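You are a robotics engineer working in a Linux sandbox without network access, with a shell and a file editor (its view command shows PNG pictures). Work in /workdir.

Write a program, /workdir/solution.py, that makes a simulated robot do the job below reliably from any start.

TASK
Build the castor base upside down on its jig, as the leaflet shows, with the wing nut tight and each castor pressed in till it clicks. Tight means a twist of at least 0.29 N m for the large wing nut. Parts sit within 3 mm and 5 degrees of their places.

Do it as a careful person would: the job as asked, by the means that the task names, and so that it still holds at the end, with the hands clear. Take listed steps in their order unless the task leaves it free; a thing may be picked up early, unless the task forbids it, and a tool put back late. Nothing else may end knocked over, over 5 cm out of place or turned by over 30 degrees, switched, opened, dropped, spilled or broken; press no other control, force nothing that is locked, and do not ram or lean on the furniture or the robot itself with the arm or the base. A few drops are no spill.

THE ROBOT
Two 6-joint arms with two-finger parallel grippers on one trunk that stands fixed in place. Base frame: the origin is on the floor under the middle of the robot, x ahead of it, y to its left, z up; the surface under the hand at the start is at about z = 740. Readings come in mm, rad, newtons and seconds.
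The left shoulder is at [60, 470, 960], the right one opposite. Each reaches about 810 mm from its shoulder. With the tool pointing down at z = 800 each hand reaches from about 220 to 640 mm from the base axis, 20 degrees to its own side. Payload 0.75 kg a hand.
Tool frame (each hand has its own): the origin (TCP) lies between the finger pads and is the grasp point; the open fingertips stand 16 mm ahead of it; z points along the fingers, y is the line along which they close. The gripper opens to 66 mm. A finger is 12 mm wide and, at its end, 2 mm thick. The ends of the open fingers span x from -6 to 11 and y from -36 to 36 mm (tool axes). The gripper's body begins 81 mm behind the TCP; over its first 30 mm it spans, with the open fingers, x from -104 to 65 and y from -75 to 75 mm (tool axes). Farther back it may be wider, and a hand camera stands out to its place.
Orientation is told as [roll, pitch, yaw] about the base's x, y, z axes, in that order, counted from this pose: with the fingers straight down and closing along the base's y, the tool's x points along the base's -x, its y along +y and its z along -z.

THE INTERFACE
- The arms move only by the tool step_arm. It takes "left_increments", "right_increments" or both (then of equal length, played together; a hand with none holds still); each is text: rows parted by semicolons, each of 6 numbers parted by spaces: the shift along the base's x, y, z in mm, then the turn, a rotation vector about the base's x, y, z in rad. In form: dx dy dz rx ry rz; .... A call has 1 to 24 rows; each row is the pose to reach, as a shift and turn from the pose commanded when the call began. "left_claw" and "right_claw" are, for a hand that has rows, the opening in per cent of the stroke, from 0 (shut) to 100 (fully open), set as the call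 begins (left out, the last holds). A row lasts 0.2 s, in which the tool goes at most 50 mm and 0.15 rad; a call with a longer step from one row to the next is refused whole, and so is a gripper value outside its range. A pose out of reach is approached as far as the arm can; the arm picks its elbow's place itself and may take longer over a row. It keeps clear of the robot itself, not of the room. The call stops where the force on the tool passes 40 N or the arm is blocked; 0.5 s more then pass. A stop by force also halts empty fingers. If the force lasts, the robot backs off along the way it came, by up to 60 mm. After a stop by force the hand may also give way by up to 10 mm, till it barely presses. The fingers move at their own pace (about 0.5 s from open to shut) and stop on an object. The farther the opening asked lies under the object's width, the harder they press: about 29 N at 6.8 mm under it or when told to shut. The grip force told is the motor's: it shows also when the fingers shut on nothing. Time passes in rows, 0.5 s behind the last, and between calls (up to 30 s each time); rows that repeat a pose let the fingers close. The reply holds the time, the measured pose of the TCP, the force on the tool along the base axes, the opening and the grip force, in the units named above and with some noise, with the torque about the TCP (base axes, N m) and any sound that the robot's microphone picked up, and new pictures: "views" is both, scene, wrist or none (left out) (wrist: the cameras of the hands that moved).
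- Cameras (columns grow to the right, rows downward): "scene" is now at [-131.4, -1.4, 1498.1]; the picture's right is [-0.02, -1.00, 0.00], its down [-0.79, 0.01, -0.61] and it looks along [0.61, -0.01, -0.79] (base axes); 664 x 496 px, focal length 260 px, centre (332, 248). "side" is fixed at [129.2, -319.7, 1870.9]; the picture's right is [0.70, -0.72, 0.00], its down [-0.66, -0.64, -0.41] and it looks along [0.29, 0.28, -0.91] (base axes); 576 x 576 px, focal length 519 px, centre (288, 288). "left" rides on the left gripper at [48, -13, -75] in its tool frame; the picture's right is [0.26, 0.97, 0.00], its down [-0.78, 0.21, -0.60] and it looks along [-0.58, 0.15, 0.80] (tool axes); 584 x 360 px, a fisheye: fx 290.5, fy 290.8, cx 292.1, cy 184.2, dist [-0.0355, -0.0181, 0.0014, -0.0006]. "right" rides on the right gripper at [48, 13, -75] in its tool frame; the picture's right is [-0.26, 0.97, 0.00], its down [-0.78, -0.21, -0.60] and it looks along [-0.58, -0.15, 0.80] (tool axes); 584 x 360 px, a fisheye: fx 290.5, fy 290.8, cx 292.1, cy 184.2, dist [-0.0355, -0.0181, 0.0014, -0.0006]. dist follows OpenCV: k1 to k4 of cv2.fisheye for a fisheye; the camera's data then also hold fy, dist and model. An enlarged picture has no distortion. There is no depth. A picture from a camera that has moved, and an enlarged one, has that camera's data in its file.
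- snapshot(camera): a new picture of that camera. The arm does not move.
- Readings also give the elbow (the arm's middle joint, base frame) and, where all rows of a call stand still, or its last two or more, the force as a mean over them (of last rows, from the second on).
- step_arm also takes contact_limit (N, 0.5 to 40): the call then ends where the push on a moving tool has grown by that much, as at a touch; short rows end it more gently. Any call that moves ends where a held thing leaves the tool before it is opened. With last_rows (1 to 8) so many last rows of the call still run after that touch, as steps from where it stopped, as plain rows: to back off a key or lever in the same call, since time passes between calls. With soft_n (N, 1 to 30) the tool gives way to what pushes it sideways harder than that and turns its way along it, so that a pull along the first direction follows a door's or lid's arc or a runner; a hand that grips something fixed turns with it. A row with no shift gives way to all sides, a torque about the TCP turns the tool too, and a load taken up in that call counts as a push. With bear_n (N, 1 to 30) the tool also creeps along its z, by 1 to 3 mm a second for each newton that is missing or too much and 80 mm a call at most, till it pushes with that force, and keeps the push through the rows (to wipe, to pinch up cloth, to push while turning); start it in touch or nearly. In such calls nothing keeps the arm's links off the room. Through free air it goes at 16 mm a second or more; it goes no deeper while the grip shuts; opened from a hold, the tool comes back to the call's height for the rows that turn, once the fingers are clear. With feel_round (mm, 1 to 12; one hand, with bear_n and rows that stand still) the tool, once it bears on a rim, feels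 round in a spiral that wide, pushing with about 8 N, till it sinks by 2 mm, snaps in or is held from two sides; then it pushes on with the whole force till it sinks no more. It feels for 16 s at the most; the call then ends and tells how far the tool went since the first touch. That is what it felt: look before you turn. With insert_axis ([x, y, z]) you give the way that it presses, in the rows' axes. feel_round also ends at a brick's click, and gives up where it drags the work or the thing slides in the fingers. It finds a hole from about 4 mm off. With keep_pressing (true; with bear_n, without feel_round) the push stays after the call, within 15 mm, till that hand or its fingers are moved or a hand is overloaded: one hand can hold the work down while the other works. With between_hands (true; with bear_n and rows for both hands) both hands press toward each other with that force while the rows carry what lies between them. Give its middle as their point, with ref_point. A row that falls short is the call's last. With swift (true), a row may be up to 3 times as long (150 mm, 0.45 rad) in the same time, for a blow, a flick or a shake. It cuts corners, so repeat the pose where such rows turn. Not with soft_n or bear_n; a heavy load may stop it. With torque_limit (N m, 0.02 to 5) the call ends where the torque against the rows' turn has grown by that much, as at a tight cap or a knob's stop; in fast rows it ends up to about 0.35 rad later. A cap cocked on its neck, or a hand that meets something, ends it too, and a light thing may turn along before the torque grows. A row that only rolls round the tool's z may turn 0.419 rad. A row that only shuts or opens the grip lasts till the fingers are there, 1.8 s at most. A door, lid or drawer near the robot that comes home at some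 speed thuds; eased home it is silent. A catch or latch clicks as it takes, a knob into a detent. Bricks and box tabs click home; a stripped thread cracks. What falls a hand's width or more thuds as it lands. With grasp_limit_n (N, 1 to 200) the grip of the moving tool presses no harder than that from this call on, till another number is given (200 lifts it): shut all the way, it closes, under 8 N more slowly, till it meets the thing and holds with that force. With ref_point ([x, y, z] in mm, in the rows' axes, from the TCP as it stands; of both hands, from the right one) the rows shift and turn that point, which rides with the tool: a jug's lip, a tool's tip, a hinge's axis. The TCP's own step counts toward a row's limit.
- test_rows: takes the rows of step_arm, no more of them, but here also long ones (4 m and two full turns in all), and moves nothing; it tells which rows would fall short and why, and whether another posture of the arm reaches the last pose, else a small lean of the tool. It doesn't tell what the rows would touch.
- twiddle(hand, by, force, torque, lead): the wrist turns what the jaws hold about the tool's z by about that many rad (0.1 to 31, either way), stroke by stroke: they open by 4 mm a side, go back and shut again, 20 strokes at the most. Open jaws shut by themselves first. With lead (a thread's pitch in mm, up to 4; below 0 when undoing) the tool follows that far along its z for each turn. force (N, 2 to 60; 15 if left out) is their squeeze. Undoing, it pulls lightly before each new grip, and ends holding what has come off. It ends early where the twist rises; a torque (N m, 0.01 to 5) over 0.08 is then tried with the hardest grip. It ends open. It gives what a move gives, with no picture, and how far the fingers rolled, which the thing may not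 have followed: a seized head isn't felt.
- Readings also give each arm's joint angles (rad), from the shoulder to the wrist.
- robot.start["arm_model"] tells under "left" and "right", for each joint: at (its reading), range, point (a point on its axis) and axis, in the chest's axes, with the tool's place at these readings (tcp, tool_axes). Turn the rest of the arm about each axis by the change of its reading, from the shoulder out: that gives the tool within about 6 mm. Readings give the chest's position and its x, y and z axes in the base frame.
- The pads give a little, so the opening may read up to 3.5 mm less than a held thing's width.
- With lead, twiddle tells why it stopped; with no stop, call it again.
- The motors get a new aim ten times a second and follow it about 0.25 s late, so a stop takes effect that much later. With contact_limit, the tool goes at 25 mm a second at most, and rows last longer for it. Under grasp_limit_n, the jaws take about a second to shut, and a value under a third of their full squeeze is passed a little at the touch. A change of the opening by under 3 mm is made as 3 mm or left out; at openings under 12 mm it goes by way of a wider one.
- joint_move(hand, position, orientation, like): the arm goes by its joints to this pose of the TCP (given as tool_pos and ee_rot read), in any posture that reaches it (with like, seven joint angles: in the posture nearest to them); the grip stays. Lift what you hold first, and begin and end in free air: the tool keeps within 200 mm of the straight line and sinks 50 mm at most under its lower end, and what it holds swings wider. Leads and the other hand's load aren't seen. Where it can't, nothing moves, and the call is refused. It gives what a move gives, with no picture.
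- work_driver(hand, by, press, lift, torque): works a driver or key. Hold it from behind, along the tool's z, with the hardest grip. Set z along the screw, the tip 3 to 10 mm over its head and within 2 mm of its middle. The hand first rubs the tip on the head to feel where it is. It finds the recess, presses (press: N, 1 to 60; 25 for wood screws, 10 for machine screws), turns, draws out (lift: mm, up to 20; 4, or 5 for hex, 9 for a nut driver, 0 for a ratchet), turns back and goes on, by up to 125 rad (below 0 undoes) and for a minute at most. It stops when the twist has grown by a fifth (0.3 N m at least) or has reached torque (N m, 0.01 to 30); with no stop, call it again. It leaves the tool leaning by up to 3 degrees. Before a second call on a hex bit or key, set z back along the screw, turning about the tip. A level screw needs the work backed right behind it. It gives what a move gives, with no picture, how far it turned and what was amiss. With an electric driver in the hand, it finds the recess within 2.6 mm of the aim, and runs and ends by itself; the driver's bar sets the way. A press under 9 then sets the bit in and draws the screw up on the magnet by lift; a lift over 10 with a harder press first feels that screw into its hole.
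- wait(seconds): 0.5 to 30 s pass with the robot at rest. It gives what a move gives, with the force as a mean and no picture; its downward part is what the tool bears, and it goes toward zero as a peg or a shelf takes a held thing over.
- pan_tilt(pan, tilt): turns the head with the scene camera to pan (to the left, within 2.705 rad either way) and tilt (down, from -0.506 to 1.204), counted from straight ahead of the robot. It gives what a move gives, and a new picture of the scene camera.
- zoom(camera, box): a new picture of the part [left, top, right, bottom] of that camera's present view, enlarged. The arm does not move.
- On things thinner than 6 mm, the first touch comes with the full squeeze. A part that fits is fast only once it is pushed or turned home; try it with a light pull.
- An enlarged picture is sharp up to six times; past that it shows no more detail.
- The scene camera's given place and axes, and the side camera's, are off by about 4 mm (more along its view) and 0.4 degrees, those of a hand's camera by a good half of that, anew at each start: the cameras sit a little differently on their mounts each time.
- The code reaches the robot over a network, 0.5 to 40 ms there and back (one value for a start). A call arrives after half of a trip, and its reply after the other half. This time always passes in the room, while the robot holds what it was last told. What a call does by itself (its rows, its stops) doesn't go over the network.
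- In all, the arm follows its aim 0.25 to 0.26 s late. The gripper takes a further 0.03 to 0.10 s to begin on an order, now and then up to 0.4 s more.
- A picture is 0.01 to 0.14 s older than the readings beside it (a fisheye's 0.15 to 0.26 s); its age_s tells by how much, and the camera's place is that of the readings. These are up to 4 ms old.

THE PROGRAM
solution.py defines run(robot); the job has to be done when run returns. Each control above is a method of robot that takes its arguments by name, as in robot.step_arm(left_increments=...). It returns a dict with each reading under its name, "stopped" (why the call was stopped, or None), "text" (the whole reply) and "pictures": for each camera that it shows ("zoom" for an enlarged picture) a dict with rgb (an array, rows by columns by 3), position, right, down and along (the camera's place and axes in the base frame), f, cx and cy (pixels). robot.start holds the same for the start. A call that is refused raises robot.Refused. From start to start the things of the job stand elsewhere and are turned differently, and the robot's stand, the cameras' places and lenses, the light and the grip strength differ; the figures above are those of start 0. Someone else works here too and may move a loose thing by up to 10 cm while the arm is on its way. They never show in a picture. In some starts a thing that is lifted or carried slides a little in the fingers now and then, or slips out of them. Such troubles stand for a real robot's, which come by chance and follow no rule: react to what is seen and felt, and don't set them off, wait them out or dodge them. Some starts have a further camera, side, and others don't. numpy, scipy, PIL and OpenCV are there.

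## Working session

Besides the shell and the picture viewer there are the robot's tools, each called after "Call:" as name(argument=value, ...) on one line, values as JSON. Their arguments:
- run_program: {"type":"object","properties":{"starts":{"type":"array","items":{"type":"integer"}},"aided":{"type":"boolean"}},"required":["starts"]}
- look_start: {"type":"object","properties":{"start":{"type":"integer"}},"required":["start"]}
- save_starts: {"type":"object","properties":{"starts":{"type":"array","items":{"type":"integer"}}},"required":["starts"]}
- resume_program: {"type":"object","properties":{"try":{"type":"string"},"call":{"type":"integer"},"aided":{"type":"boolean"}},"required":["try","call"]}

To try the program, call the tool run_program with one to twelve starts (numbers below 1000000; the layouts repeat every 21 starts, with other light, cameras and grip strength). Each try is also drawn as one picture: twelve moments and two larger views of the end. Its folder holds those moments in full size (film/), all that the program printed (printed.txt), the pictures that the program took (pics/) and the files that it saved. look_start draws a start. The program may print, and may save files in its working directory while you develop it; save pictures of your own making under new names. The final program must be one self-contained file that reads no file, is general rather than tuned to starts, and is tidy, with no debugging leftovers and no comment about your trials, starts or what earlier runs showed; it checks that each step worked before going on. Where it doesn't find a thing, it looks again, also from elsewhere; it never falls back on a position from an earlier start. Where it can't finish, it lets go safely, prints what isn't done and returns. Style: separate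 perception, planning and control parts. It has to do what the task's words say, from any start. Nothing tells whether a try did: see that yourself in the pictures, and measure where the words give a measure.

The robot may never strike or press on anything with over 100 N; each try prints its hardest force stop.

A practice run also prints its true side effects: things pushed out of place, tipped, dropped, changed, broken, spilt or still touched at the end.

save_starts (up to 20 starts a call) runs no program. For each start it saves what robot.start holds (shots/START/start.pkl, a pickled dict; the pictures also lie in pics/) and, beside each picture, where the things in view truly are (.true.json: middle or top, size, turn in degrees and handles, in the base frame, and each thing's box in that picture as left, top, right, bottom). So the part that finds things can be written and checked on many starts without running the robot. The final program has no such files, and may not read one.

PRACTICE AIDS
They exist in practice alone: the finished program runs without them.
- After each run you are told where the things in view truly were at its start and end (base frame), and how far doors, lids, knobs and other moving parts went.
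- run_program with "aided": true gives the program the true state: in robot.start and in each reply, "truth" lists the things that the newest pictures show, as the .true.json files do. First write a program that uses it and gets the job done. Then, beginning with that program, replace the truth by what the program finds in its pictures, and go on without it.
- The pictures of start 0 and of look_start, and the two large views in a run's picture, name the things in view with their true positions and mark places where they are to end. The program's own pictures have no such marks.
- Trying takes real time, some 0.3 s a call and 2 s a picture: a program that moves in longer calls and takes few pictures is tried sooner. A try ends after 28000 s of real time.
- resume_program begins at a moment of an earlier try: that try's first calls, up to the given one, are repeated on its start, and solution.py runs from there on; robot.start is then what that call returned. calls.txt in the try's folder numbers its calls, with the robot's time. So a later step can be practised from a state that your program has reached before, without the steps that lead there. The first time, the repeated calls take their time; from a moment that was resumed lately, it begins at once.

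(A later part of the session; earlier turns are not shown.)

```bash
cd /workdir && cat src/31_space.py src/32_grips.py src/12_fittings.py
```

```text
def box_points(xs, ys, zs):
    """Points on the faces of a box."""
    grid = np.array(list(itertools.product(
        *(np.linspace(low, high, 2 + (high - low) // 20) for low, high in (xs, ys, zs)))))
    return grid[((grid == grid.min(0)) | (grid == grid.max(0))).any(1)]


FINGER_POINTS = np.array([
    (x, y, TIP[2] - back) for back in (0, 3, 6, 10, 15, 21, 28, 36, 46, 61, 78)
    for x in np.linspace(-1.5 - 0.35 * min(back, 61), 9 + 0.3 * min(back, 61), 3 + back // 20)
    for y in (0.1 * min(back, 61), min(2 + 0.39 * back, 23))])
PALM_POINTS = np.vstack([           # of the right hand: its rail, its two cameras and its wrist
    box_points((-28, 28), (-80, 80), (-112, -75)), box_points((39, 69), (-1, 29), (-98, -67)),
    box_points((-110, -57), (-27, 27), (-138, -92)), box_points((-42, 42), (-42, 42), (-240, -170))[::2]])


def hand_points(chain, *openings):
    """Points all over a hand, in the tool's frame, with the fingers at each of some openings."""
    fingers = [(FINGER_POINTS + EY * opening / 2) * [1, side, 1] for opening in openings for side in (1, -1)]
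    return np.vstack([PALM_POINTS * [1, -chain.outward, 1], *fingers])


def look_pose(tool):
    """Where the hand's camera has a good view of what the tool is to grip."""
    return tool @ shift(10, 0, -65)


def view_pose(arm, point, side, rise, distance, roll=0.0):
    """The tool's pose for a wide view of a point: from so far to the side of the arm's own way to it."""
    sight = np.array([-math.sin(22 * DEG), 0, math.cos(22 * DEG)])
    axes = (rot(EZ * (heading(point - arm.chain.shoulder) + side * DEG)) @ rot(EY * (rise - 68) * DEG)
            @ DOWN @ rot(EZ * roll * DEG))
    return frame(axes, point - axes @ (arm.mount[:3, 3] + sight * distance))


def park_pose(chain):
    """Where a hand is out of the other's way and out of the head's view."""
    return frame(rot(EZ * 0.3 * chain.outward) @ DOWN, (330, 550 * chain.outward, 1080))


class Space:
    """The free room over the work top. What is free at a pose is free all the way up from it."""

    PRICES = {0: 4.0, 2: 2.0, 4: 0.8, 8: 0.25, 12: 0.0}     # of a hand with so many mm round it
    MARGIN, GAP = 12, 20                                    # beside and under a hand on its way
    DETOURS = sorted(itertools.product(np.arange(0, 0.9, 0.04), (0, 0.2, 0.45, 0.7)),
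                     key=lambda detour: detour[0] + 0.3 * detour[1])

    def __init__(self, scene, without=(), assembly=True):
        bodies = scene.loose + scene.fixtures + (scene.assembly() if assembly else [])
        self.relief = Relief([body for body in bodies if body not in without], scene.ground)
        self.maps = {}

    def heights(self, margin):
        if margin not in self.maps:
            self.maps[margin] = self.relief.widened(margin)
        return self.maps[margin]

    def clearance(self, poses, points, margin=MARGIN):
        """How high some points, at each pose, are over whatever is near them."""
        world = apply(poses, points)
        return (world[..., 2] - self.heights(margin)[Relief.cells(world)]).min(-1)

    def crowding(self, poses, points):
        """The price of each pose for the narrowness round some points; infinite where they hit."""
        prices = np.full(len(poses), np.inf)
        for first in range(0, len(poses), 1000):
            world = apply(poses[first:first + 1000], points)
            cells = np.ravel_multi_index(Relief.cells(world), Relief.SIZE)
            for margin, price in self.PRICES.items():
                room = (world[..., 2] - self.heights(margin).take(cells)).min(1)
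                prices[first:first + 1000][room > margin / 4] = price
        return prices

    def rate(self, chain, tools, openings, widths):
        """The cost of gripping or letting go at each of some tool poses, coming from above."""
        steep = -tools[:, 2, 2]
        costs = np.where((steep > 0.45) & (abs(tools[:, 2, 1]) < 0.3), 1 - steep, np.inf)
        able = np.flatnonzero(np.isfinite(costs))
        q = chain.solve(tools[able])
        costs[able] += chain.strain(q)
        for other in (raised(tools[able], 70), look_pose(tools[able])):
            near = chain.solve(other)
            costs[able[~chain.allows(near, 0.04) | (abs(near - q).max(1) > 0.8)]] = np.inf
        jaws = np.broadcast_to(np.c_[openings, widths], (len(tools), 2))
        for pair in np.unique(jaws[np.isfinite(costs)], axis=0):
            able = np.isfinite(costs) & (jaws == pair).all(1)
            costs[able] += self.crowding(tools[able], hand_points(chain, *pair))
        return costs

    def above(self, pose, points, gap=GAP):
        """The pose, raised till the points are clear of everything by a gap."""
        return raised(pose, float(np.clip(gap - self.clearance(pose, points), 0, 110)))

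    def climb(self, chain, q, points):
        """The joint angles on the way up from q, as far as is needed and within reach."""
        pose, path = chain.forward(q), [q]
        rise = self.above(pose, points)[2, 3] - pose[2, 3]
        for height in np.linspace(0, rise, 1 + math.ceil((rise - 2) / 28))[1:]:
            higher = chain.solve(raised(pose, height))
            if not chain.allows(higher) or abs(higher - path[-1]).max() > 0.6:
                break
            path.append(higher)
        return path

    def route(self, chain, start, end, points):
        """Joint angles from start to end: up, across as low as is safe, and down; or None."""
        up, down = self.climb(chain, start, points), self.climb(chain, end, points)
        ends = np.array([up[-1], down[-1]])
        for margin in (self.MARGIN, 4, 0):
            least = min(self.GAP - 6, self.clearance(chain.forward(ends), points, margin).min() - 4)
            for lift, fold in self.DETOURS if least > 0 else ():
                path = self.arch(chain, *ends, np.array([0, -lift, fold, 0, 0, 0]))
                if (chain.allows(path[1:-1], -0.05).all()
                        and self.clearance(chain.forward(path), points, margin).min() > least):
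                    return [*up[1:], *path[3::3], *down[-2::-1]]
        return None

    @staticmethod
    def arch(chain, start, end, bulge):
        """Joint angles from start to end, with a bulge between: three for each row of a move."""
        def sampled(count):
            share = np.linspace(0, 1, count + 1)[:, None]
            return start + (end - start) * share + bulge * np.minimum(4 * np.minimum(share, 1 - share), 1)
        coarse = sampled(8)
        poses = chain.reading(coarse)
        steps = np.array([difference(a, b) for a, b in zip(poses[1:], poses)])
        rows = max(np.linalg.norm(steps[:, :3], axis=1).max() / 40, abs(np.diff(coarse, axis=0)).max() / 0.22,
                   np.linalg.norm(steps[:, 3:], axis=1).max() / 0.125) * 8
        return sampled(3 * max(1, math.ceil(rows)))


NEVER = math.inf


def fan(point, closings, approach, tilts, width, room, cost=0.0, seating=lambda axes: NEVER, presses=False):
    """Grips on a point: closing along each of some lines, coming in at each tilt about that line.

    room is how much wider than the part the fingers open; seating gives, for the tool's axes in
    the part's frame, what it costs more to put the part in with that grip.
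    """
    for closing, tilt, side in itertools.product(closings, tilts, (1, -1)):
        along = rot(np.asarray(closing) * tilt * DEG) @ approach
        axes = np.c_[np.cross(side * closing, along), side * closing, along]
        yield frame(axes, point - axes @ PAD), width, min(width + room, 66), cost, seating(axes), presses


def spokes(angles, axis=EZ, first=EY):
    return [rot(axis * angle * DEG) @ first for angle in angles]


def from_above(extra=0.0, camera_on_top=0.4):
    """A seating cost that favours the hand's camera looking in under the part."""
    return lambda axes: extra + (axes[2, 0] > 0.05) * camera_on_top if axes[2, 2] < -0.6 else NEVER


class Grips:
    """The ways to hold a kind of part; each field has an entry for each grip."""

    def __init__(self, *fans):
        fields = map(np.array, zip(*itertools.chain(*fans)))
        self.poses, self.widths, self.openings, self.costs, self.seating, self.presses = fields

    def rate(self, space, chain, poses, among=None):
        """The cost of each grip (columns) on a part at each of some poses (rows)."""
        among = np.ones(len(self.poses), bool) if among is None else among
        costs = np.full((len(poses), len(among)), NEVER)
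        tools = (poses[:, None] @ self.poses[among]).reshape(-1, 4, 4)
        jaws = (np.tile(field[among], len(poses)) for field in (self.openings, self.widths))
        costs[:, among] = space.rate(chain, tools, *jaws).reshape(len(poses), -1)
        return costs


def leg_grips():
    def head_in_sight(extra):
        return lambda axes: extra + 1.5 * axes[0, 2] ** 2 if axes[0, 0] > 0 else NEVER
    tilts = range(-35, 36, 7)
    for room, cost in ((22, 0), (12, 0.7)):
        yield fan((-45, 0, 24), [EY], -EZ, tilts, 34.6, room, cost, head_in_sight(0))
        yield fan((-20, 0, 22), [EY], -EZ, tilts, 32.6, room, cost, head_in_sight(0.6))
        yield fan((8, 0, 20), [EY], -EZ, tilts, 30.3, room, cost)
        yield fan((SOCKET, 0, 26), spokes((-30, 0, 30)), -EZ, range(-30, 31, 15), 33.9, room, cost + 1.5)
    for tilt in range(-48, 49, 12):     # the socket's rim, for a leg that lies crosswise and far off
        height = 29 + 4.3 * math.cos(tilt * DEG) + 5.3 * abs(math.sin(tilt * DEG))
        yield fan((SOCKET, 0, height), spokes(range(45, 136, 15)), -EZ, [tilt], 33.9, 16, 3.0)


def castor_grips():
    def stem_in_sight(extra):
        return lambda axes: extra if axes[2, 0] < 0 else NEVER
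    for side in (1, -1):
        for tilt, extra in ((28, 1.0), (35, 0), (40, 0.1), (45, 0.4)):      # the fork: firm enough to press
            yield fan(AXLE - 2 * EZ, [EX], side * EY, [-side * tilt], 44.4, 20, 0, stem_in_sight(extra), True)
        yield fan(AXLE - 2 * EZ, [EX], side * EY, -side * np.arange(-30, 16, 15), 44.4, 20)
        yield fan(AXLE - side * 15.5 * EY, spokes(range(0, 180, 15), EY, EX), side * EY,
                  range(-60, 61, 15), 40, 16)                               # a wheel's tread
    yield fan(AXLE, [EY], -EZ, range(0, 360, 15), 42.4, 18, 0,              # the wheels' faces
              lambda axes: 5 + (axes[0, 0] > 0) if axes[2, 2] < -0.7 else NEVER)


def bush_grips():
    around = spokes(range(0, 180, 15))
    yield fan((0, 0, 23.5), around, -EZ, (-54, -47, -40, *range(-32, 33, 8), 40, 47, 54), 25, 17, 0, from_above())
    yield fan((0, 0, 23.5), around, -EZ, range(-36, 37, 18), 25, 8, 0.7, from_above())
    yield fan((0, 0, 23.5), around, -EZ, (-80, -64, 64, 80), 25, 17, 0.3)
    yield fan((0, 0, 9), around, EZ, (-50, -35, 0, 35, 50), 16, 20, 0.5)


def nut_grips():
    for room, cost in ((20, 0), (10, 0.7)):
        yield fan((0, 0, 9), spokes((-15, 0, 15)), -EZ, range(-40, 41, 8), 23, room, cost, from_above())
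        yield fan((0, 0, 9), spokes((-30, 30)), -EZ, range(-24, 25, 8), 23, room, cost + 0.2, from_above())
    yield fan((0, 0, 19), [EX], -EZ, range(0, 360, 12), 49.6, 16, 1.0, from_above(1.0))
    for x in (-19, 19):                 # one wing, where there is no room for more
        yield fan((x, 0, 20), [EY], -EZ, range(-45, 46, 15), 4.7, 10, 2.0)


def washer_grips():
    around = spokes(range(0, 180, 15))
    yield fan((0, 0, 1.5), around, -EZ, range(-32, 33, 8), 30, 18, 0, from_above())
    for tilt in range(-32, 33, 8):      # for a washer that lies flat: with the fingertips just clear
        height = 4.3 * math.cos(tilt * DEG) + 5.3 * abs(math.sin(tilt * DEG)) + 0.3
        yield fan((0, 0, height), around, -EZ, [tilt], 30, 18, 1.5, from_above())


def disc_grips():
    for step, tilts in ((15, range(-42, 43, 6)), (5, (-54, -51, -48, 48, 51, 54))):
        yield fan((0, 0, 12), spokes(range(0, 180, step)), -EZ, tilts, 40, 18, 0, from_above(camera_on_top=3))


GRIPS = {
    LEG: Grips(*leg_grips()), CASTOR: Grips(*castor_grips()), BUSH: Grips(*bush_grips()),
    NUT: Grips(*nut_grips()), WASHER: Grips(*washer_grips()),
    DISC: Grips(*disc_grips())}


@dataclasses.dataclass
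class Fitting:
    """How a kind of part goes in. Heights are those of the part over its seat."""

    count: int
    seat: np.ndarray            # in the frame of its support
    support: Shape
    entry: float                # where its leading end meets the mouth
    end: float                  # where the hand takes it before letting go
    play: float                 # how far off the middle its leading end may be at the mouth
    tip: tuple = (0, 0, 0)      # the leading end, in the part's frame
    spins: int = 24             # in how many turns about its z it may be offered


FITTINGS = {                    # in the leaflet's order
    LEG: Fitting(5, shift(LEG_SEAT, 0, SLOT_FLOOR), HUB, 40, -5, 0.5, tip=(-82, 0, 0), spins=1),
    DISC: Fitting(1, shift(0, 0, HUB_TOP), HUB, STUD_TOP - HUB_TOP, -3, 0.7),
    WASHER: Fitting(1, shift(0, 0, HUB_TOP + DISC_TOP), HUB, STUD_TOP - HUB_TOP - DISC_TOP, 5.5, 0.7),
    NUT: Fitting(1, shift(0, 0, STUD_TOP - 1.5), HUB, 2, -4, 0.6),
    BUSH: Fitting(5, shift(SOCKET, 0, SOCKET_TOP + FLANGE - BUSH_TOP), LEG, BUSH_TOP - FLANGE, 6, 0.8),
    CASTOR: Fitting(5, shift(SOCKET, 0, SOCKET_TOP + FLANGE), LEG, STEM, 0, 0.7, tip=(0, 0, -STEM))}


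def support_pose(shape, slot):
    """The frame, in the hub's, that the seat of a part in one of the five slots is given in."""
    station = turn(EZ, slot * 72 * DEG)
    return station @ FITTINGS[LEG].seat if FITTINGS[shape].support is LEG else station


def seat_pose(shape, slot):
    return support_pose(shape, slot) @ FITTINGS[shape].seat
```

```bash
cd /workdir && cat src/33_plan.py src/90_job.py
```

```text
@dataclasses.dataclass
class Move:
    """Taking a loose part: to its seat, or to a staging place if there is one."""

    cost: float
    arm: "Arm"
    body: Body
    onward: np.ndarray          # for each grip, the cost of going on with it
    staging: "Staging" = None


class Staging:
    """The free places where a part may be put down, and the cost of going on from each."""

    PENALTY = 4.0               # for each time that a part is put down and taken again

    def __init__(self, scene, arms, body, finish):
        """finish has, for each arm, the cost of seating the part with each grip."""
        space, grips = Space(scene, [body]), GRIPS[body.shape]
        self.poses, self.costs = self.places(scene, space, arms, body)
        rates = {arm: grips.rate(space, arm.chain, self.poses) for arm in arms}
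        self.onward = {arm: np.full(len(grips.poses), NEVER) for arm in arms}
        self.values = self.costs
        for _ in range(2 if len(self.poses) else 0):
            self.values = self.costs + self.PENALTY + np.min([
                (rates[arm] + grips.costs + np.minimum(finish[arm], self.onward[arm])).min(1)
                for arm in arms], 0)
            self.onward = {arm: (rates[arm] + self.values[:, None]).min(0) for arm in arms}

    @staticmethod
    def places(scene, space, arms, body):
        """Some poses of the part on the bare work top, and what each costs for lack of room."""
        shape, grid = body.shape, Relief.grid()
        free = Relief.within(scene.top, 25) & (space.relief.height < TABLE + 1)
        room = cv2.distanceTransform(free.astype(np.uint8), cv2.DIST_L2, 5) * Relief.CELL
        spots = []
        for arm in arms:
            reach = np.linalg.norm((grid - arm.chain.shoulder)[..., :2], axis=-1)
            merit = np.minimum(room, shape.radius + 60) - 0.25 * np.maximum(abs(reach - 410) - 70, 0)
            merit[(room < min(shape.radius, 30) + 8) | (reach > 680)] = -np.inf
            for _ in range(4):
                if np.isfinite(merit.max()):
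                    spots.append(grid[np.unravel_index(merit.argmax(), merit.shape)])
                    merit[np.linalg.norm(grid - spots[-1], axis=-1) < 70] = -np.inf
        rests = resting(shape, [*STAGING_UPS[shape], body.pose[2, :3]], 18)
        extra = np.where(np.arange(len(rests)) < len(rests) - 18, 0.0, 3.0)
        poses = (shift(np.reshape(spots, (-1, 1, 3))) @ rests).reshape(-1, 4, 4)
        poses[:, :2, 3] -= (poses[:, :3, :3] @ shape.middle)[:, :2]
        least = room[Relief.cells(apply(poses, shape.cloud))].min(1)
        costs = np.tile(extra, len(spots)) + np.maximum(45 - least, 0) / 25
        return poses[least > 8], costs[least > 8]

    def best(self, space, arm, load):
        """The place for a part as it is held, or None."""
        costs = np.minimum(self.values, self.costs + 30) + space.rate(arm.chain, self.poses @ inverse(load.held), load.opening, load.width)
        return self.poses[costs.argmin()] if np.isfinite(costs).any() else None


STAGING_UPS = {LEG: [EZ], DISC: [EZ], WASHER: [EZ], NUT: [EZ], BUSH: [EZ, (1, 0, 0.2)], CASTOR: [EY, -EY]}


class Planner:
    """Chooses the part, the arm, the grip and the seat, and how to turn the hub for them."""

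    STEP = 6 * DEG              # of the hub's turns

    def __init__(self, scene, arms):
        self.scene, self.arms = scene, arms
        self.sectors = {}
        self.tried = []         # the tool's pose at each grip that has not led to its end
        self.hints = []         # where parts were last seen that have gone from there

    def seats(self, shape):
        """The slot and the pose of each way in which a part may go into an empty seat."""
        spins = FITTINGS[shape].spins
        pairs = list(itertools.product(self.scene.empty(shape), turn(EZ, np.arange(spins) * 2 * math.pi / spins)))
        return ([slot for slot, _ in pairs],
                np.array([self.scene.hub.pose @ seat_pose(shape, slot) @ spin for slot, spin in pairs]))

    def seating_costs(self, space, arm, shape, seats):
        """The cost of each seat (rows) with each grip, and of the pressing that may be left to do."""
        grips = GRIPS[shape]
        costs = grips.seating + grips.rate(space, arm.chain, raised(seats, max(FITTINGS[shape].end, 0)),
                                           np.isfinite(grips.seating))
        left = costs[:, grips.presses].min(1) if grips.presses.any() else np.zeros(len(seats))
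        return costs + np.where(grips.presses, 0, left[:, None]), left

    def seat_for(self, arm, load):
        """The best slot and pose for a part as it is held, or None."""
        space, (slots, seats) = Space(self.scene), self.seats(load.shape)
        tools = raised(seats, max(FITTINGS[load.shape].end, 0)) @ inverse(load.held)
        costs = space.rate(arm.chain, tools, load.opening, load.width)
        if not load.presses:
            costs += self.seating_costs(space, arm, load.shape, seats)[1]
        costs += 0.05 * abs(arm.chain.solve(tools) - arm.q).max(1)
        return (slots[costs.argmin()], seats[costs.argmin()]) if np.isfinite(costs).any() else None

    def taking_costs(self, body, arms, without=()):
        """For each arm, the cost of each grip on a loose part."""
        space, grips = Space(self.scene, [body, *without]), GRIPS[body.shape]
        costs, tools = grips.costs.astype(float), body.pose @ grips.poses
        for tool in self.tried:
            relative = inverse(tool) @ tools
            costs += 1.5 * ((np.linalg.norm(relative[:, :3, 3], axis=1) < 12) & (np.trace(relative, 0, 1, 2) > 3.85))
        return {arm: costs + grips.rate(space, arm.chain, body.pose[None])[0] for arm in arms}

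    def grip_for(self, move, nearness):
        """The number of the best grip for a move, or None; nearness favours the present posture."""
        arm = move.arm
        costs = self.taking_costs(move.body, [arm])[arm] + move.onward
        looks = arm.chain.solve(look_pose(move.body.pose @ GRIPS[move.body.shape].poses))
        costs += nearness * np.linalg.norm(looks - arm.q, axis=1)
        return costs.argmin() if np.isfinite(costs).any() else None

    def fitting_move(self, bodies):
        """The best next move toward seating one of some loose parts of a kind, or None."""
        shape, space = bodies[0].shape, Space(self.scene)
        seats = self.seats(shape)[1]
        finish = {arm: self.seating_costs(space, arm, shape, seats)[0].min(0) for arm in self.arms}
        taking = {body: self.taking_costs(body, self.arms) for body in bodies if not self.scene.lying_on(body)}
        moves = [Move((costs[arm] + finish[arm]).min(), arm, body, finish[arm])
                 for body, costs in taking.items() for arm in self.arms]
        for body in sorted(taking, key=lambda body: min(costs.min() for costs in taking[body].values())):
            if not any(move.cost < Staging.PENALTY + 2 or move.staging for move in moves):
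                moves += self.staging_moves(body, finish)
        moves = [move for move in moves if move.cost < NEVER]
        return min(moves, key=lambda move: move.cost) if moves else self.freeing_move(bodies)

    def staging(self, body, finish=None):
        return Staging(self.scene, self.arms, body, finish or dict.fromkeys(self.arms, GRIPS[body.shape].seating))

    def staging_moves(self, body, finish=None):
        staging, taking = self.staging(body, finish), self.taking_costs(body, self.arms)
        moves = [Move((taking[arm] + staging.onward[arm]).min(), arm, body, staging.onward[arm], staging)
                 for arm in self.arms]
        return [move for move in moves if move.cost < NEVER]

    def clearing_move(self, body):
        """The best move that puts a part down elsewhere, where it is easy to take again; or None."""
        moves = [] if self.scene.lying_on(body) else self.staging_moves(body)
        return min(moves, key=lambda move: move.cost) if moves else None

    def freeing_move(self, bodies):
        """A move that takes away what lies on one of some parts or keeps the fingers off it."""
        for body in bodies:
            near = [other for other in self.scene.loose if other is not body
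                    and norm(other.centre - body.centre) < other.shape.radius + body.shape.radius + 40]
            gains = {other: min(costs.min() for costs in self.taking_costs(body, self.arms, [other]).values())
                     for other in near}
            for other in self.scene.lying_on(body) or sorted(near, key=gains.get):
                if move := self.clearing_move(other):
                    return move
        return None

    def freeing_turn(self, bodies):
        """One of some parts, and the turn of the hub that takes the legs out of the way to it; or None."""
        scene, options = self.scene, []
        for angle in np.array([18, -18, 36, -36]) * DEG:
            if self.push(angle):
                scene.turn_hub(angle)
                options += [(min(costs.min() for costs in self.taking_costs(body, self.arms).values()) + abs(angle),
                             body, angle) for body in bodies]
                scene.turn_hub(-angle)
        options = [option for option in options if option[0] < NEVER]
        return min(options, key=lambda option: option[0])[1:] if options else None

    def search_points(self):
        """The places to look at closely for a part that is missing, the likeliest first."""
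        yield from self.hints[::-1][:2]
        places = [self.scene.centre + (x, y, 0) for y in range(-520, 521, 173) for x in (-170, 20, 190)]
        inside = Relief.within(self.scene.top, 0) & (self.scene.tall < TABLE + 100)
        last = self.hints[-1] if self.hints else self.scene.centre
        yield from sorted((place for place in places if inside[Relief.cells(place)]), key=lambda place: norm(place - last))

    def sector(self, arm, shape):
        """An arm's strain at a seat, for each STEP of the seat's direction from the hub."""
        if (arm, shape) not in self.sectors:
            grips, fitting = GRIPS[shape], FITTINGS[shape]
            good = grips.seating < 0.5
            spins = turn(EZ, np.arange(0, fitting.spins, 2) * 2 * math.pi / fitting.spins)
            tools = seat_pose(shape, 0) @ spins[:, None] @ grips.poses[good]
            costs = grips.seating[good] + 1 + tools[..., 2, 2]
            self.sectors[arm, shape] = np.array([
                (costs + arm.chain.strain(arm.chain.solve(shift(self.scene.centre) @ turn(EZ, angle) @ tools))).min()
                for angle in np.arange(0, 2 * math.pi - 0.01, self.STEP)])
        return self.sectors[arm, shape]

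    def hub_turn(self, bodies):
        """How far to turn the hub so that empty seats for these parts come within easy reach."""
        shape, scene = bodies[0].shape, self.scene
        if FITTINGS[shape].count == 1 or len(scene.empty(LEG)) == FITTINGS[LEG].count:
            return 0.0
        arm = min(self.arms, key=lambda arm: min(norm(body.centre - arm.chain.shoulder) for body in bodies))
        sector = self.sector(arm, shape)
        turns = np.arange(-30, 31) * self.STEP
        angles = heading(scene.hub.pose[:, 0]) + turns[:, None] + np.array(scene.empty(shape)) * 72 * DEG
        excess = np.interp(angles, np.arange(len(sector)) * self.STEP, np.minimum(sector - sector.min(), 9),
                           period=2 * math.pi)
        if excess[turns == 0].min() < 1.0:
            return 0.0
        merit = (np.clip(1.6 - excess, 0, None) * (excess < 0.8)).sum(1) - 0.25 * abs(turns)
        merit -= 0.08 * abs(wrap(scene.turned + turns))
        for way in (1, -1):
            push = self.push(way * math.pi)
            merit -= np.where(turns * way > (abs(push.angle) if push else 0), 0.7 if push else NEVER, 0)
        return turns[merit.argmax()]

    def push(self, angle):
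        """The fingertip's push on a leg that turns the hub by as much of an angle as it can; or None."""
        scene, way = self.scene, np.sign(angle)
        turns = turn(EZ, np.linspace(0, angle, 2 + int(abs(angle) / self.STEP)))
        pushes = []
        for arm, (shape, slot), radius, tilt, roll in itertools.product(
                self.arms, scene.fitted, (165, 120), (0, 15, 30), (0, math.pi)):
            if shape is LEG:
                axes = rot(EY * tilt * DEG) @ DOWN @ rot(EZ * roll)
                flank = 18.03 - (radius - 59.5) * 0.0406 + 4.5 + (165 - radius) * 0.03
                tool = turn(EZ, slot * 72 * DEG) @ frame(axes, [radius, -way * flank, 36] - axes @ TIP)
                path = scene.hub.pose @ turns @ tool
                start = shift(scene.hub.pose[:3, :3] @ rot(EZ * slot * 72 * DEG) @ EY * -way * 17) @ path[0]
                q = arm.chain.solve(np.r_[[raised(start, 80)], path])
                jumps = abs(np.diff(q, axis=0)).max(1) > 0.7
                costs = np.maximum.accumulate(np.where(jumps, NEVER, arm.chain.strain(q[1:])))
                count = (costs < 2.5).sum() * arm.chain.allows(q[0])
                if count >= min(4, len(turns)):
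                    done = angle * (count - 1) / (len(turns) - 1)
                    pushes.append(Push(costs[count - 1] * 0.1 + (165 - radius) / 200 - abs(done),
                                       arm, slot, done, start, path[:count]))
        space, bare = Space(scene), Space(scene, assembly=False)
        for push in sorted(pushes, key=lambda push: push.cost):
            points = hand_points(push.arm.chain, 0)
            if (space.crowding(push.start[None], points)[0] < 1 and space.crowding(push.path[:1], points[points[:, 2] < -12])[0] < 3
                    and bare.crowding(push.path, points).max() < 3):
                return push
        return None

    def fork(self):
        """The arm and the least tilt with which it reaches the nut at ease."""
        for tilt in np.arange(8, 40) * DEG:
            for arm in self.arms:
                fork = Fork(arm, self.scene.centre, tilt)
                q = arm.chain.solve(np.array([fork.pose(STUD_TOP), fork.pose(STUD_TOP + 40)]))
                if q[0, 2] > 0.7 and arm.chain.allows(q).all():
                    return fork
        return None

    def brace(self, fork):
        """The other arm, a slot and a grip on its leg's end, well clear of the fork; or None."""
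        arm = next(arm for arm in self.arms if arm is not fork.arm)
        swept = apply(fork.pose(STUD_TOP + 10) @ turn(EZ, np.arange(18) * 20 * DEG), hand_points(fork.arm.chain, 66))
        tree, points, options = KDTree(swept.reshape(-1, 3)), hand_points(arm.chain, 60), []
        grips = Grips(fan((SOCKET - 2, 0, 22), spokes((-20, 0, 20)), -EZ, range(-40, 41, 8), 33.9, 26))
        for slot in range(FITTINGS[LEG].count):
            leg = self.scene.hub.pose @ seat_pose(LEG, slot)
            costs = grips.rate(Space(self.scene, assembly=False), arm.chain, leg[None])[0]
            for cost, grip in zip(costs, grips.poses):
                if cost < NEVER and (gap := tree.query(apply(leg @ grip, points))[0].min()) > 20:
                    options.append((cost + max(70 - gap, 0) / 15, slot, grip))
        return (arm, *min(options, key=lambda option: option[0])[1:]) if options else None


@dataclasses.dataclass
class Push:
    """Turning the hub by an angle, with shut fingers on the side of the leg in a slot."""

    cost: float
    arm: "Arm"
    slot: int
    angle: float
    start: np.ndarray           # the tool's pose a little off the leg
    path: np.ndarray


@dataclasses.dataclass
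class Fork:
    """An arm that turns the nut with its fingers astride it, by rolling its tilted hand."""

    arm: "Arm"
    centre: np.ndarray
    tilt: float

    def pose(self, height):
        """The tool's pose, unrolled, with the fingertips about this high over the work top."""
        away = heading(self.centre - self.arm.chain.shoulder)
        axes = rot(EZ * away) @ rot(-EY * self.tilt) @ DOWN
        return frame(axes, self.centre + (height + 5) * EZ - axes[:, 2] * (TIP[2] - 5 / math.cos(self.tilt)))

    def roll_for(self, nut):
        """The roll to start a stroke from: with the fingers square to the wings."""
        rolls = np.arange(-2.9, 0.3, 0.02)
        closing = (self.pose(0) @ turn(EZ, rolls))[:, :3, 1]
        return rolls[abs(closing @ nut[:3, 0]).argmin()]


# ======================================================================================
# The job
# ======================================================================================

class Job:
    """Works through the leaflet, one checked step at a time."""

    STEPS, TROUBLES = 120, 20       # after so many the job is given up

    def __init__(self, rig):
        self.rig = rig
        for arm in rig.arms:
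            arm.sync()
            arm.follow([arm.chain.solve(park_pose(arm.chain))], arm.STROKE)
        hub = find_hub(rig.head_view()) or find_hub(rig.head_view())
        if hub is None:
            raise Trouble("the hub on its jig is not to be seen")
        self.worker = Worker(rig, Scene(hub))
        self.worker.calibrate()
        self.scene, self.planner = self.worker.scene, self.worker.planner
        self.scene.start()
        self.surveyed = None        # the stage in which the head last looked over the work top
        self.steps = self.troubles = 0
        self.upset = False

    def run(self):
        while self.steps < self.STEPS and self.troubles < self.TROUBLES:
            self.steps += 1
            try:
                if not self.step():
                    return
            except Replan:
                continue
            except Mislaid as mislaid:
                self.planner.hints.append(mislaid.body.centre)
                self.surveyed = None
            except Trouble as trouble:
                print(f"Trying again: {trouble}.")
                self.troubles, self.upset, self.surveyed = self.troubles + 1, True, None

    def step(self):
        """Does the next thing that is to be done; tells whether there was any."""
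        scene, worker = self.scene, self.worker
        shape = scene.next_shape()
        stage = {BUSH: "bushes", CASTOR: "castors", None: "end"}.get(shape, "base")
        if self.upset:
            worker.recover()
            self.upset = False
        elif (NUT, 0) in scene.fitted and not scene.tight and self.surveyed:
            worker.tighten()
        elif self.surveyed != stage:
            worker.survey()
            self.surveyed = stage
        elif shape is not None:
            return self.fit_one(shape)
        elif abs(scene.turned) > 2.5 * DEG:
            self.turn_hub(-scene.turned)
        else:
            worker.park()
            return False
        return True

    def fit_one(self, shape):
        """Takes a step toward fitting one part of a kind; tells whether any such part was found."""
        scene, planner = self.scene, self.planner
        bodies = self.find(shape)
        if not bodies:
            return False
        sitting = [body for body in bodies if scene.slot_near(body) is not None]
        blocking = scene.in_the_way() if shape is LEG else []
        others = [body for body in blocking if body not in bodies]
        if sitting:
            self.carry_out(planner.fitting_move(sitting), shape)
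        elif others:
            self.clear(others[0])
        elif angle := planner.hub_turn(bodies):
            self.turn_hub(angle)
        else:
            self.carry_out(planner.fitting_move(blocking or bodies) or self.uncover(blocking or bodies), shape)
        return True

    def uncover(self, bodies):
        """Turns the legs out of the way to one of some parts; gives a move that takes it, or None."""
        choice = self.planner.freeing_turn(bodies)
        if choice is None:
            return None
        body, angle = choice
        self.worker.turn_hub(angle)
        return self.planner.fitting_move([body]) or self.planner.clearing_move(body)

    def find(self, shape):
        """The loose parts of a kind. If none is known, the hands' cameras search the work top."""
        for point in self.planner.search_points():
            if any(body.shape is shape for body in self.scene.loose):
                break
            self.worker.inspect(point)
        return [body for body in self.scene.loose if body.shape is shape]

    def turn_hub(self, angle):
        blocking = [body for body in self.scene.in_the_way() if self.scene.slot_near(body) is None]
        if blocking:
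            self.clear(blocking[0])
        else:
            self.worker.turn_hub(angle)

    def clear(self, body):
        self.carry_out(self.planner.clearing_move(body) or self.planner.freeing_move([body]), body.shape)

    def carry_out(self, move, shape):
        if move is None:
            raise Trouble(f"no way was found to take the {shape.name}")
        self.worker.carry_out(move)

    def undone(self):
        """What is still to do, in words."""
        counts = {shape.name: len(self.scene.empty(shape)) for shape in FITTINGS}
        return ([f"{count} x {name} not fitted" for name, count in counts.items() if count]
                + ["wing nut not tight"] * (not self.scene.tight))

    def stand_down(self):
        """Leaves the hands empty and clear of the work."""
        for _ in range(3):
            with contextlib.suppress(Trouble):
                self.worker.recover()
                self.worker.park()
                return


def run(robot):
    try:
        job = Job(Rig(robot))
    except Trouble as trouble:
        print(f"Nothing is built: {trouble}.")
        return
    job.run()
    job.stand_down()
    print("Not done: " + "; ".join(job.undone()) + "." if job.undone() else "The castor base is built.")
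```

```bash
cd /workdir && cat src/24_scene.py src/25_observer.py src/26_calib.py
```

```text
@dataclasses.dataclass
class Load:
    """A part in a hand, and the grip that it was taken with."""

    shape: Shape
    held: np.ndarray            # its pose in the tool's frame
    width: float
    opening: float
    presses: bool


class Scene:
    """What is known about the work top: the hub, the parts that are fitted or loose, and the rest."""

    SWEEP = 213.0               # how far from the hub the fitted legs reach

    def __init__(self, hub):
        self.hub = hub
        self.fitted = {}        # by (shape, slot): the part's pose in the hub's frame
        self.tight = False
        self.loose, self.fixtures = [], []
        self.top = None         # the corners of the work top, as far as it was seen
        self.home = self.tall = self.ground = None
        self.start()

    def start(self):
        """Takes the hub's pose as the one that it stands at by itself."""
        self.home = heading(self.hub.pose[:, 0])
        self.tall = Relief([self.jig]).height
        self.tall[Relief.grid()[..., 0] < 205] = TABLE + 100        # the robot's own stand
        self.ground = self.tall.copy()                              # with things of unknown kind

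    @property
    def centre(self):
        return self.hub.pose[:3, 3]

    @property
    def jig(self):
        return Body(shift(self.centre), shape=JIG)

    @property
    def turned(self):
        """How far the hub is turned from the way that it stood at first."""
        return wrap(heading(self.hub.pose[:, 0]) - self.home)

    def turn_hub(self, angle):
        self.hub.pose = self.hub.pose @ turn(EZ, angle)

    def turn_toward(self, leg, slot):
        """The turn of the hub that would bring a slot's socket to that of a leg's pose."""
        return wrap(heading(apply(leg, EX * SOCKET) - self.centre) - heading(self.hub.pose[:, 0]) - slot * 72 * DEG)

    def assembly(self, without=()):
        return [self.hub] + [Body(self.hub.pose @ pose, shape=key[0])
                             for key, pose in self.fitted.items() if key not in without]

    def empty(self, shape):
        """The slots that still lack a kind of part."""
        return [slot for slot in range(FITTINGS[shape].count) if (shape, slot) not in self.fitted]

    def slot_near(self, body):
        """The empty slot that a loose part seems to sit in, or None."""
        tip = FITTINGS[body.shape].tip
        misses = {slot: apply(body.pose, tip) - apply(self.hub.pose @ seat_pose(body.shape, slot), tip)
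                  for slot in self.empty(body.shape)}
        return next((slot for slot, miss in misses.items() if norm(miss[:2]) < 20 and abs(miss[2]) < 9), None)

    def seat_like(self, body, slot):
        """A slot's seat, turned about its z as a part is."""
        seat = self.hub.pose @ seat_pose(body.shape, slot)
        return seat @ turn(EZ, heading((inverse(seat) @ body.pose)[:, 0]) * (FITTINGS[body.shape].spins > 1))

    def adopt(self, body, slot):
        """Counts a loose part as fitted."""
        self.loose.remove(body)
        self.fitted[body.shape, slot] = inverse(self.hub.pose) @ self.seat_like(body, slot)

    def next_shape(self):
        """The first kind of part in the leaflet's order that is not all in yet, or None."""
        return next((shape for shape in FITTINGS if self.empty(shape)), None)

    def missing(self):
        """How many parts of each kind are neither fitted nor known to lie somewhere."""
        return {shape: len(self.empty(shape)) - sum(body.shape is shape for body in self.loose)
                for shape in USUAL_RESTS}

    def in_the_way(self):
        """The loose parts that a fitted leg may run into."""
        clouds = [apply(body.pose, body.shape.cloud) - self.centre for body in self.loose]
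        return [body for body, cloud in zip(self.loose, clouds)
                if ((np.hypot(*cloud.T[:2]) < self.SWEEP) & (cloud[:, 2] > SLOT_FLOOR - 3)).any()]

    def lying_on(self, body):
        """The loose parts that lie on or over another."""
        top, found = Relief([body]).widened(-2), []
        for other in self.loose:
            cloud = apply(other.pose, other.shape.cloud)
            under = top[Relief.cells(cloud)]
            if other is not body and ((under > TABLE + 1) & (cloud[:, 2] > under + 1)).sum() > 2:
                if other.centre[2] > body.centre[2]:
                    found.append(other)
        return found


def spun(pose, point, angles):
    """A pose turned about the vertical through a point, by each of some angles in degrees."""
    return turned_about(pose, point, EZ, np.array(angles) * DEG)


def is_seated(body, seat, across):
    """Whether a part is down in a seat whose place is known to within across."""
    tip = FITTINGS[body.shape].tip
    miss = apply(body.pose, tip) - apply(seat, tip)
    loosely = body.shape in (NUT, CASTOR)       # these two go the last of the way later
    return (norm(miss[:2]) < across and abs(miss[2]) < (3.5 if loosely else 2.0)
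            and lean(body.pose) < (7 if loosely else 3.5) * DEG)


class Observer:
    """Keeps a scene up to date from pictures."""

    def __init__(self, scene):
        self.scene, self.head = scene, None

    def overview(self, view):
        """Takes in the head's view of the whole work top."""
        scene, first = self.scene, self.head is None
        if first:
            view.camera = Body(view.told, [4, 4, 10, 0.007, 0.007, 0.007])
            aim_camera(view, [scene.hub], 30)
            fit([(view, [scene.hub])], (8, 5, 3, 2, 1.3, 1, 1))
            self.head = Body(view.camera.pose)
        view.camera = self.head
        edges, colours = EdgeMap(view), Colours(view, scene.centre)
        if first:
            outline = cv2.convexHull(np.argwhere(colours.top)[:, ::-1].astype(np.int32))
            scene.top = view.on_level(outline[:, 0], TABLE)
        self.find_turn(edges)
        self.check_seats(view)
        within = np.array(list(itertools.product((200, 840), (-800, 700), [TABLE + 10])))
        survey = self.survey(edges, colours, outlined(view, [scene.top]) & outlined(view, [within]))
        if first:
            scene.fixtures = survey.fixtures()
        scene.loose += survey.parts(scene.missing())
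        heights = self.unknown_heights(view, survey.strange(), colours.shaded)
        if first:
            scene.tall = np.maximum(scene.tall, np.where(heights > TABLE + 120, heights, 0))
        scene.ground = np.maximum(scene.tall, np.where(heights > TABLE + 120, 0, heights))

    def close_view(self, view):
        """Takes in a wide view from a hand's camera."""
        scene, edges = self.scene, EdgeMap(view)
        if len(Colours.samples(view, scene.centre)) < 20:
            return
        fingers = silhouette(view, [Body(view.camera.pose @ pose, shape=shape) for shape, pose, _ in view.covers], 4)
        edges.blank(fingers)
        pixels = np.moveaxis(np.indices(view.size[::-1])[::-1], 0, -1)
        near = np.linalg.norm(view.on_level(pixels, TABLE) - view.camera.pose[:3, 3], axis=-1) < 420
        for body in self.survey(edges, Colours(view, scene.centre), near & ~fingers).parts(scene.missing()):
            scene.loose.append(body)
            close = np.linalg.norm(Relief.grid() - body.centre, axis=-1) < body.shape.radius + 50
            scene.ground[close] = scene.tall[close]

    def survey(self, edges, colours, region):
        """Forgets the loose parts that are gone, and gives a search of the view for new ones."""
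        scene = self.scene
        scene.loose = [body for body in scene.loose if self.may_be_there(edges.view, body)]
        flat = [body for body in scene.assembly() if body.shape in (HUB, LEG, DISC)]
        rest = [body for body in scene.assembly() if body.shape not in (HUB, LEG, DISC)]
        region = region & (cv2.erode(colours.bare.astype(np.uint8), round_kernel(6)) == 0)
        return Survey(edges, [*flat, scene.jig, *scene.fixtures], rest + scene.loose, region, colours)

    def covers(self, *without):
        """All the bodies of the scene but some loose ones and some (shape, slot)."""
        scene = self.scene
        return [scene.jig, *scene.assembly(without), *scene.fixtures,
                *(body for body in scene.loose if body not in without)]

    def may_be_there(self, view, body):
        """Whether the view shows a loose part where it was, or could not show it."""
        seen = observe(view, body.shape, body.pose, level_spread(body.pose, 2, 1, 0.02, 0.04), self.covers(body))
        return seen.support > 0.5 or seen.seen < 0.15 * len(body.shape.edges)

    def find_turn(self, edges):
        """Finds how the hub is turned, from its legs if it has any."""
        scene, view = self.scene, edges.view
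        legs = {slot: pose for (shape, slot), pose in scene.fitted.items() if shape is LEG}
        turns = np.arange(-180, 180) * DEG
        hubs, still = scene.hub.pose @ turn(EZ, turns), np.zeros((1, 2), int)
        scores = [edges.scores(edges.coarse, LEG, hubs @ pose, still) for pose in legs.values()]
        scores = np.mean(scores or [edges.scores(edges.fine, HUB, hubs, still)], 0)[:, 0]
        scene.turn_hub(turns[np.argmax(scores - 0.1 * abs(turns))])
        misses = []
        for slot, pose in legs.items():
            pose = scene.hub.pose @ pose
            leg = observe(view, LEG, pose, level_spread(pose, 3, 0.5, 0.005, 0.03), self.covers((LEG, slot)))
            if leg.support > 0.5:
                misses.append(scene.turn_toward(leg.pose, slot))
        if misses:
            scene.turn_hub(np.mean(misses))

    def check_seats(self, view):
        """Drops the fitted parts that are gone, and takes as loose those that lie in an empty seat."""
        scene, order = self.scene, list(FITTINGS)
        for shape, slot in [(shape, slot) for shape in order for slot in range(FITTINGS[shape].count)]:
            key, later = (shape, slot), order[order.index(shape) + 1:]
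            if key in scene.fitted and shape is not NUT and any(other[0] in later for other in scene.fitted):
                continue
            if key in scene.fitted:
                body = self.in_seat(view, shape, slot)
                if body.support < 0.35 and body.seen > 30:
                    del scene.fitted[key]
            elif shape is scene.next_shape() and scene.missing()[shape] > 0:
                body = self.in_seat(view, shape, slot)
                if body.support > 0.6 and all(norm(body.centre - other.centre) > 10 for other in scene.loose):
                    scene.loose.append(body)

    def in_seat(self, view, shape, slot):
        """The best fit of a part at a seat, in any turn that it may have there."""
        seat = self.scene.hub.pose @ self.scene.fitted.get((shape, slot), seat_pose(shape, slot))
        spread, covers = level_spread(seat, 2.5, 3 if shape is NUT else 1, 0.02, 0.1), self.covers((shape, slot))
        body = observe(view, shape, seat, spread, covers, 3)
        if body.support < 0.6 and shape in (NUT, CASTOR):
            body = best_of(observe(view, shape, pose, spread, covers, 5)
                           for pose in spun(seat, seat[:3, 3], range(0, 360, 20)))
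        return body

    def unknown_heights(self, view, strange, shaded):
        """How high a thing may stand on each cell, if all of it is to show in the strange pixels."""
        cores = cv2.morphologyEx((strange & ~shaded).astype(np.uint8), cv2.MORPH_OPEN, round_kernel(6))
        strange = cv2.dilate(cores, np.ones((71, 71), np.uint8)) & strange
        strange = cv2.morphologyEx(strange, cv2.MORPH_OPEN, round_kernel(7))
        strange = cv2.morphologyEx(strange, cv2.MORPH_CLOSE, round_kernel(12)) > 0
        grid, heights = Relief.grid(), np.full(Relief.SIZE, TABLE, np.float32)
        alive = Relief.within(self.scene.top, 10) & view.contains(view.project(grid))
        for rise in range(0, 300, 6):
            pixels = view.project(grid[alive] + rise * EZ)
            columns, rows = pixels.clip(0, view.size - 1).astype(int).T
            alive[alive] = strange[rows, columns]
            heights[alive] = TABLE + rise + 6
        return heights

    def refine(self, view, body):
        """Fits a loose part anew from a close picture; tells whether it is still there."""
        seen = locate(view, body.shape, spun(body.pose, body.centre, (0, 14, -14, 28, -28)),
                      level_spread(body.pose, 4, 1.5, 0.06, 0.15), self.covers(body), 12)
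        if seen:
            body.pose = seen.pose
        return bool(seen)

    def find_load(self, view, tool, load):
        """Fits a held part anew, which may have slid or swung between the fingers; gives its body or None."""
        pad = inverse(load.held) @ shift(PAD)
        carry = np.kron(np.eye(2), pad[:3, :3])
        carry[:3, 3:] = np.cross(np.eye(3), pad[:3, 3]) @ pad[:3, :3]
        spread = carry @ np.diag(np.square([2, 0.5, 2, 0.03, 0.12, 0.03])) @ carry.T
        poses = tool @ turned_about(load.held, PAD, EY, np.array([0, 8, -8, 18, -18, 30, -30]) * DEG)
        body = locate(view, load.shape, poses, spread, self.covers(), 8)
        if body:
            load.held = inverse(tool) @ body.pose
        return body

    def find_hub(self, view, pose, covers=()):
        """The hub's pose as a hand's camera sees it, or None. Its turn is kept, where it shows."""
        scene, spin = self.scene, 0.001 if (DISC, 0) in self.scene.fitted else 0.04
        hub = locate(view, HUB, spun(pose, pose[:3, 3], (0, 6, -6) if spin > 0.01 else (0,)),
                     level_spread(pose, 2, 1, 0.004, spin), [*scene.assembly()[1:], *covers], 4)
        if hub:
            scene.turn_hub(wrap(heading(hub.pose[:, 0]) - heading(scene.hub.pose[:, 0])))
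        return hub and hub.pose

    def find_leg(self, view, pose, slot, covers=(), doubt=3.0):
        """A fitted leg's pose as a hand's camera sees it, or None. The hub's turn is set by it."""
        scene = self.scene
        leg = locate(view, BUSHED_LEG if (BUSH, slot) in scene.fitted else LEG,
                     spun(pose, scene.centre, (0, 5, -5, 10, -10) if doubt > 2 else (0,)),
                     level_spread(pose, doubt, 1, 0.004, doubt / 100),
                     [*scene.assembly([(LEG, slot), (BUSH, slot)]), *covers], 4 * doubt)
        if leg:
            scene.turn_hub(scene.turn_toward(leg.pose, slot))
        return leg and leg.pose

    def find_support(self, view, shape, slot, pose, covers=(), doubt=3.0):
        """The frame that a seat is given in, as a hand's camera sees it near a pose; or None."""
        if FITTINGS[shape].support is LEG:
            return self.find_leg(view, pose, slot, covers, doubt)
        hub = self.find_hub(view, pose @ inverse(support_pose(shape, slot)), covers)
        return None if hub is None else hub @ support_pose(shape, slot)

    def seated_slot(self, view, body):
        """The empty slot that a loose part is seen to sit in, or None."""
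        slot = self.scene.slot_near(body)
        if slot is not None:
            support = self.scene.hub.pose @ support_pose(body.shape, slot)
            support = self.find_support(view, body.shape, slot, support, [body])
            if support is not None and is_seated(body, support @ FITTINGS[body.shape].seat, 3.0):
                return slot
        return None

    def find_released(self, view, body):
        """Fits a part that was let go just over its pose; tells whether it has come to rest there."""
        poses = [raised(body.pose, height) for height in (0, 4, 10, 18)]
        seen = locate(view, body.shape, poses, level_spread(body.pose, 1.5, 4, 0.04, 0.08), self.covers(body), 5)
        if seen:
            body.pose = seen.pose
        return bool(seen) or self.refine(view, body)

    def find_nut(self, view):
        """The nut's height over the washer, or None. Its pose is kept in the scene."""
        scene = self.scene
        disc, nut = (scene.hub.pose @ scene.fitted[shape, 0] for shape in (DISC, NUT))
        seen = locate(view, DISC, [disc], level_spread(disc, 2, 1, 0.004, 0.001), [Body(nut, shape=NUT)], 3)
        if not seen:
            return None
        offset = shift(seen.pose[:3, 3] - disc[:3, 3])
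        body = best_of(observe(view, NUT, pose, level_spread(nut, 0.7, 2, 0.01, 0.2), widths=(8, 5, 3, 2, 1.3, 1, 1))
                       for pose in offset @ nut @ turn(EZ, np.arange(8) * math.pi / 8))
        if body.support < 0.5:
            return None
        height = (inverse(seen.pose) @ body.pose)[2, 3]
        own = turn(EZ, heading(body.pose[:, 0]) - heading(scene.hub.pose[:, 0]))
        scene.fitted[NUT, 0] = raised(own, HUB_TOP + height)
        return height - DISC_TOP - WASHER_TOP


def find_mount(view, mount, fingers):
    """The camera's pose in the tool's frame, from the fingers' outlines in its picture."""
    own = View.__new__(View)
    own.__dict__.update(view.__dict__, covers=[])
    own.camera = Body(mount, [2.5, 2.5, 2.5, 0.004, 0.004, 0.004])
    offset = best_offset(own, fingers, 0.06 * own.f)[0] / own.f
    own.camera.pose = mount @ shift(*(-90 * offset), 0)
    fit([(own, fingers)])
    return own.camera if min(finger.support for finger in fingers) > 0.4 else None


def find_camera(view, hub, doubt):
    """Fits the view's camera, whose aim may be off by up to doubt, to the hub on its jig."""
    told, best = view.camera.pose, (0.0, None)
    for roll in (0.0, 0.05, -0.05, 0.1, -0.1)[:1 + 2 * round(doubt / 0.1)]:
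        view.camera = Body(told, [20, 20, 20, 0.1, 0.1, 0.1])
        view.camera.pose = told @ turn(EZ, roll)
        aim_camera(view, [hub], doubt * view.f)
        fit([(view, [hub])], (8, 6, 4, 3, 2, 1.3, 1, 1))
        best = max(best, (hub.support, view.camera), key=lambda pair: pair[0])
        if best[0] > 0.72:
            break
    view.camera = best[1]
    return best[0] > 0.55


class Calibration:
    """Learns how the arms truly stand, and where the hub is, from their cameras' pictures of it.

    The unknowns of each arm are its joints' offsets, its base and its camera's mount.
    """

    ARM = [3 * DEG] * 6 + [1.5] * 3 + [0.15 * DEG] * 3 + [2.5] * 3 + [0.25 * DEG] * 3
    HUB = [15, 15, 0.1, 1e-4, 1e-4, 0.1]
    NOISE = np.diag(np.square([0.4] * 3 + [0.1 * DEG] * 3))

    def __init__(self, arms, hub):
        self.arms, self.hub, self.hub_guess = arms, hub, hub.pose.copy()
        self.mounts = [arm.mount for arm in arms]
        self.spread = np.array(self.ARM * len(arms) + self.HUB)
        self.errors = np.zeros(len(self.spread))
        self.sightings = []

    def add(self, arm, camera, of_hub):
        """Notes a fitted camera: its pose in the hub's world, or in the tool's frame."""
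        seen = inverse(self.hub.pose) @ camera.pose if of_hub else camera.pose
        noise = camera.covariance + self.NOISE * (1 if of_hub else 0.5)
        self.sightings.append((arm, arm.q if of_hub else None, seen,
                               np.linalg.cholesky(np.linalg.inv(noise)).T))

    def adopt(self, errors):
        for arm, mount, own in zip(self.arms, self.mounts, errors[:-6].reshape(-1, 18)):
            shoulder = arm.chain.shoulder
            arm.chain.offsets = own[:6]
            arm.chain.base = shift(shoulder) @ twist(own[6:12]) @ shift(-shoulder)
            arm.mount = mount @ twist(own[12:])
        self.hub.pose = self.hub_guess @ twist(errors[-6:])

    def misses(self, errors):
        self.adopt(errors)
        back = inverse(self.hub.pose)
        return np.array([weight @ untwist(inverse(seen) @ (
            arm.mount if q is None else back @ arm.chain.forward(q) @ arm.mount))
            for arm, q, seen, weight in self.sightings])

    def solve(self):
        """Adopts the errors that explain the sightings best; gives each sighting's miss."""
        for _ in range(3):
            misses = self.misses(self.errors)
            slopes = np.stack([self.misses(self.errors + step * 1e-3) - misses
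                               for step in np.diag(self.spread)], -1) * 1e3
            step = np.zeros(len(self.spread))
            for count in range(4):
                left = np.linalg.norm(misses + slopes @ step, axis=1)
                trust = 1 / np.sqrt(1 + (left / 4) ** 2) if count else np.ones(len(left))
                rows = (slopes * trust[:, None, None]).reshape(-1, len(step))
                step = -np.linalg.solve(rows.T @ rows + np.eye(len(step)), self.errors / self.spread
                                        + rows.T @ (misses * trust[:, None]).ravel())
            self.errors = self.errors + step * self.spread
        return np.linalg.norm(self.misses(self.errors), axis=1)
```

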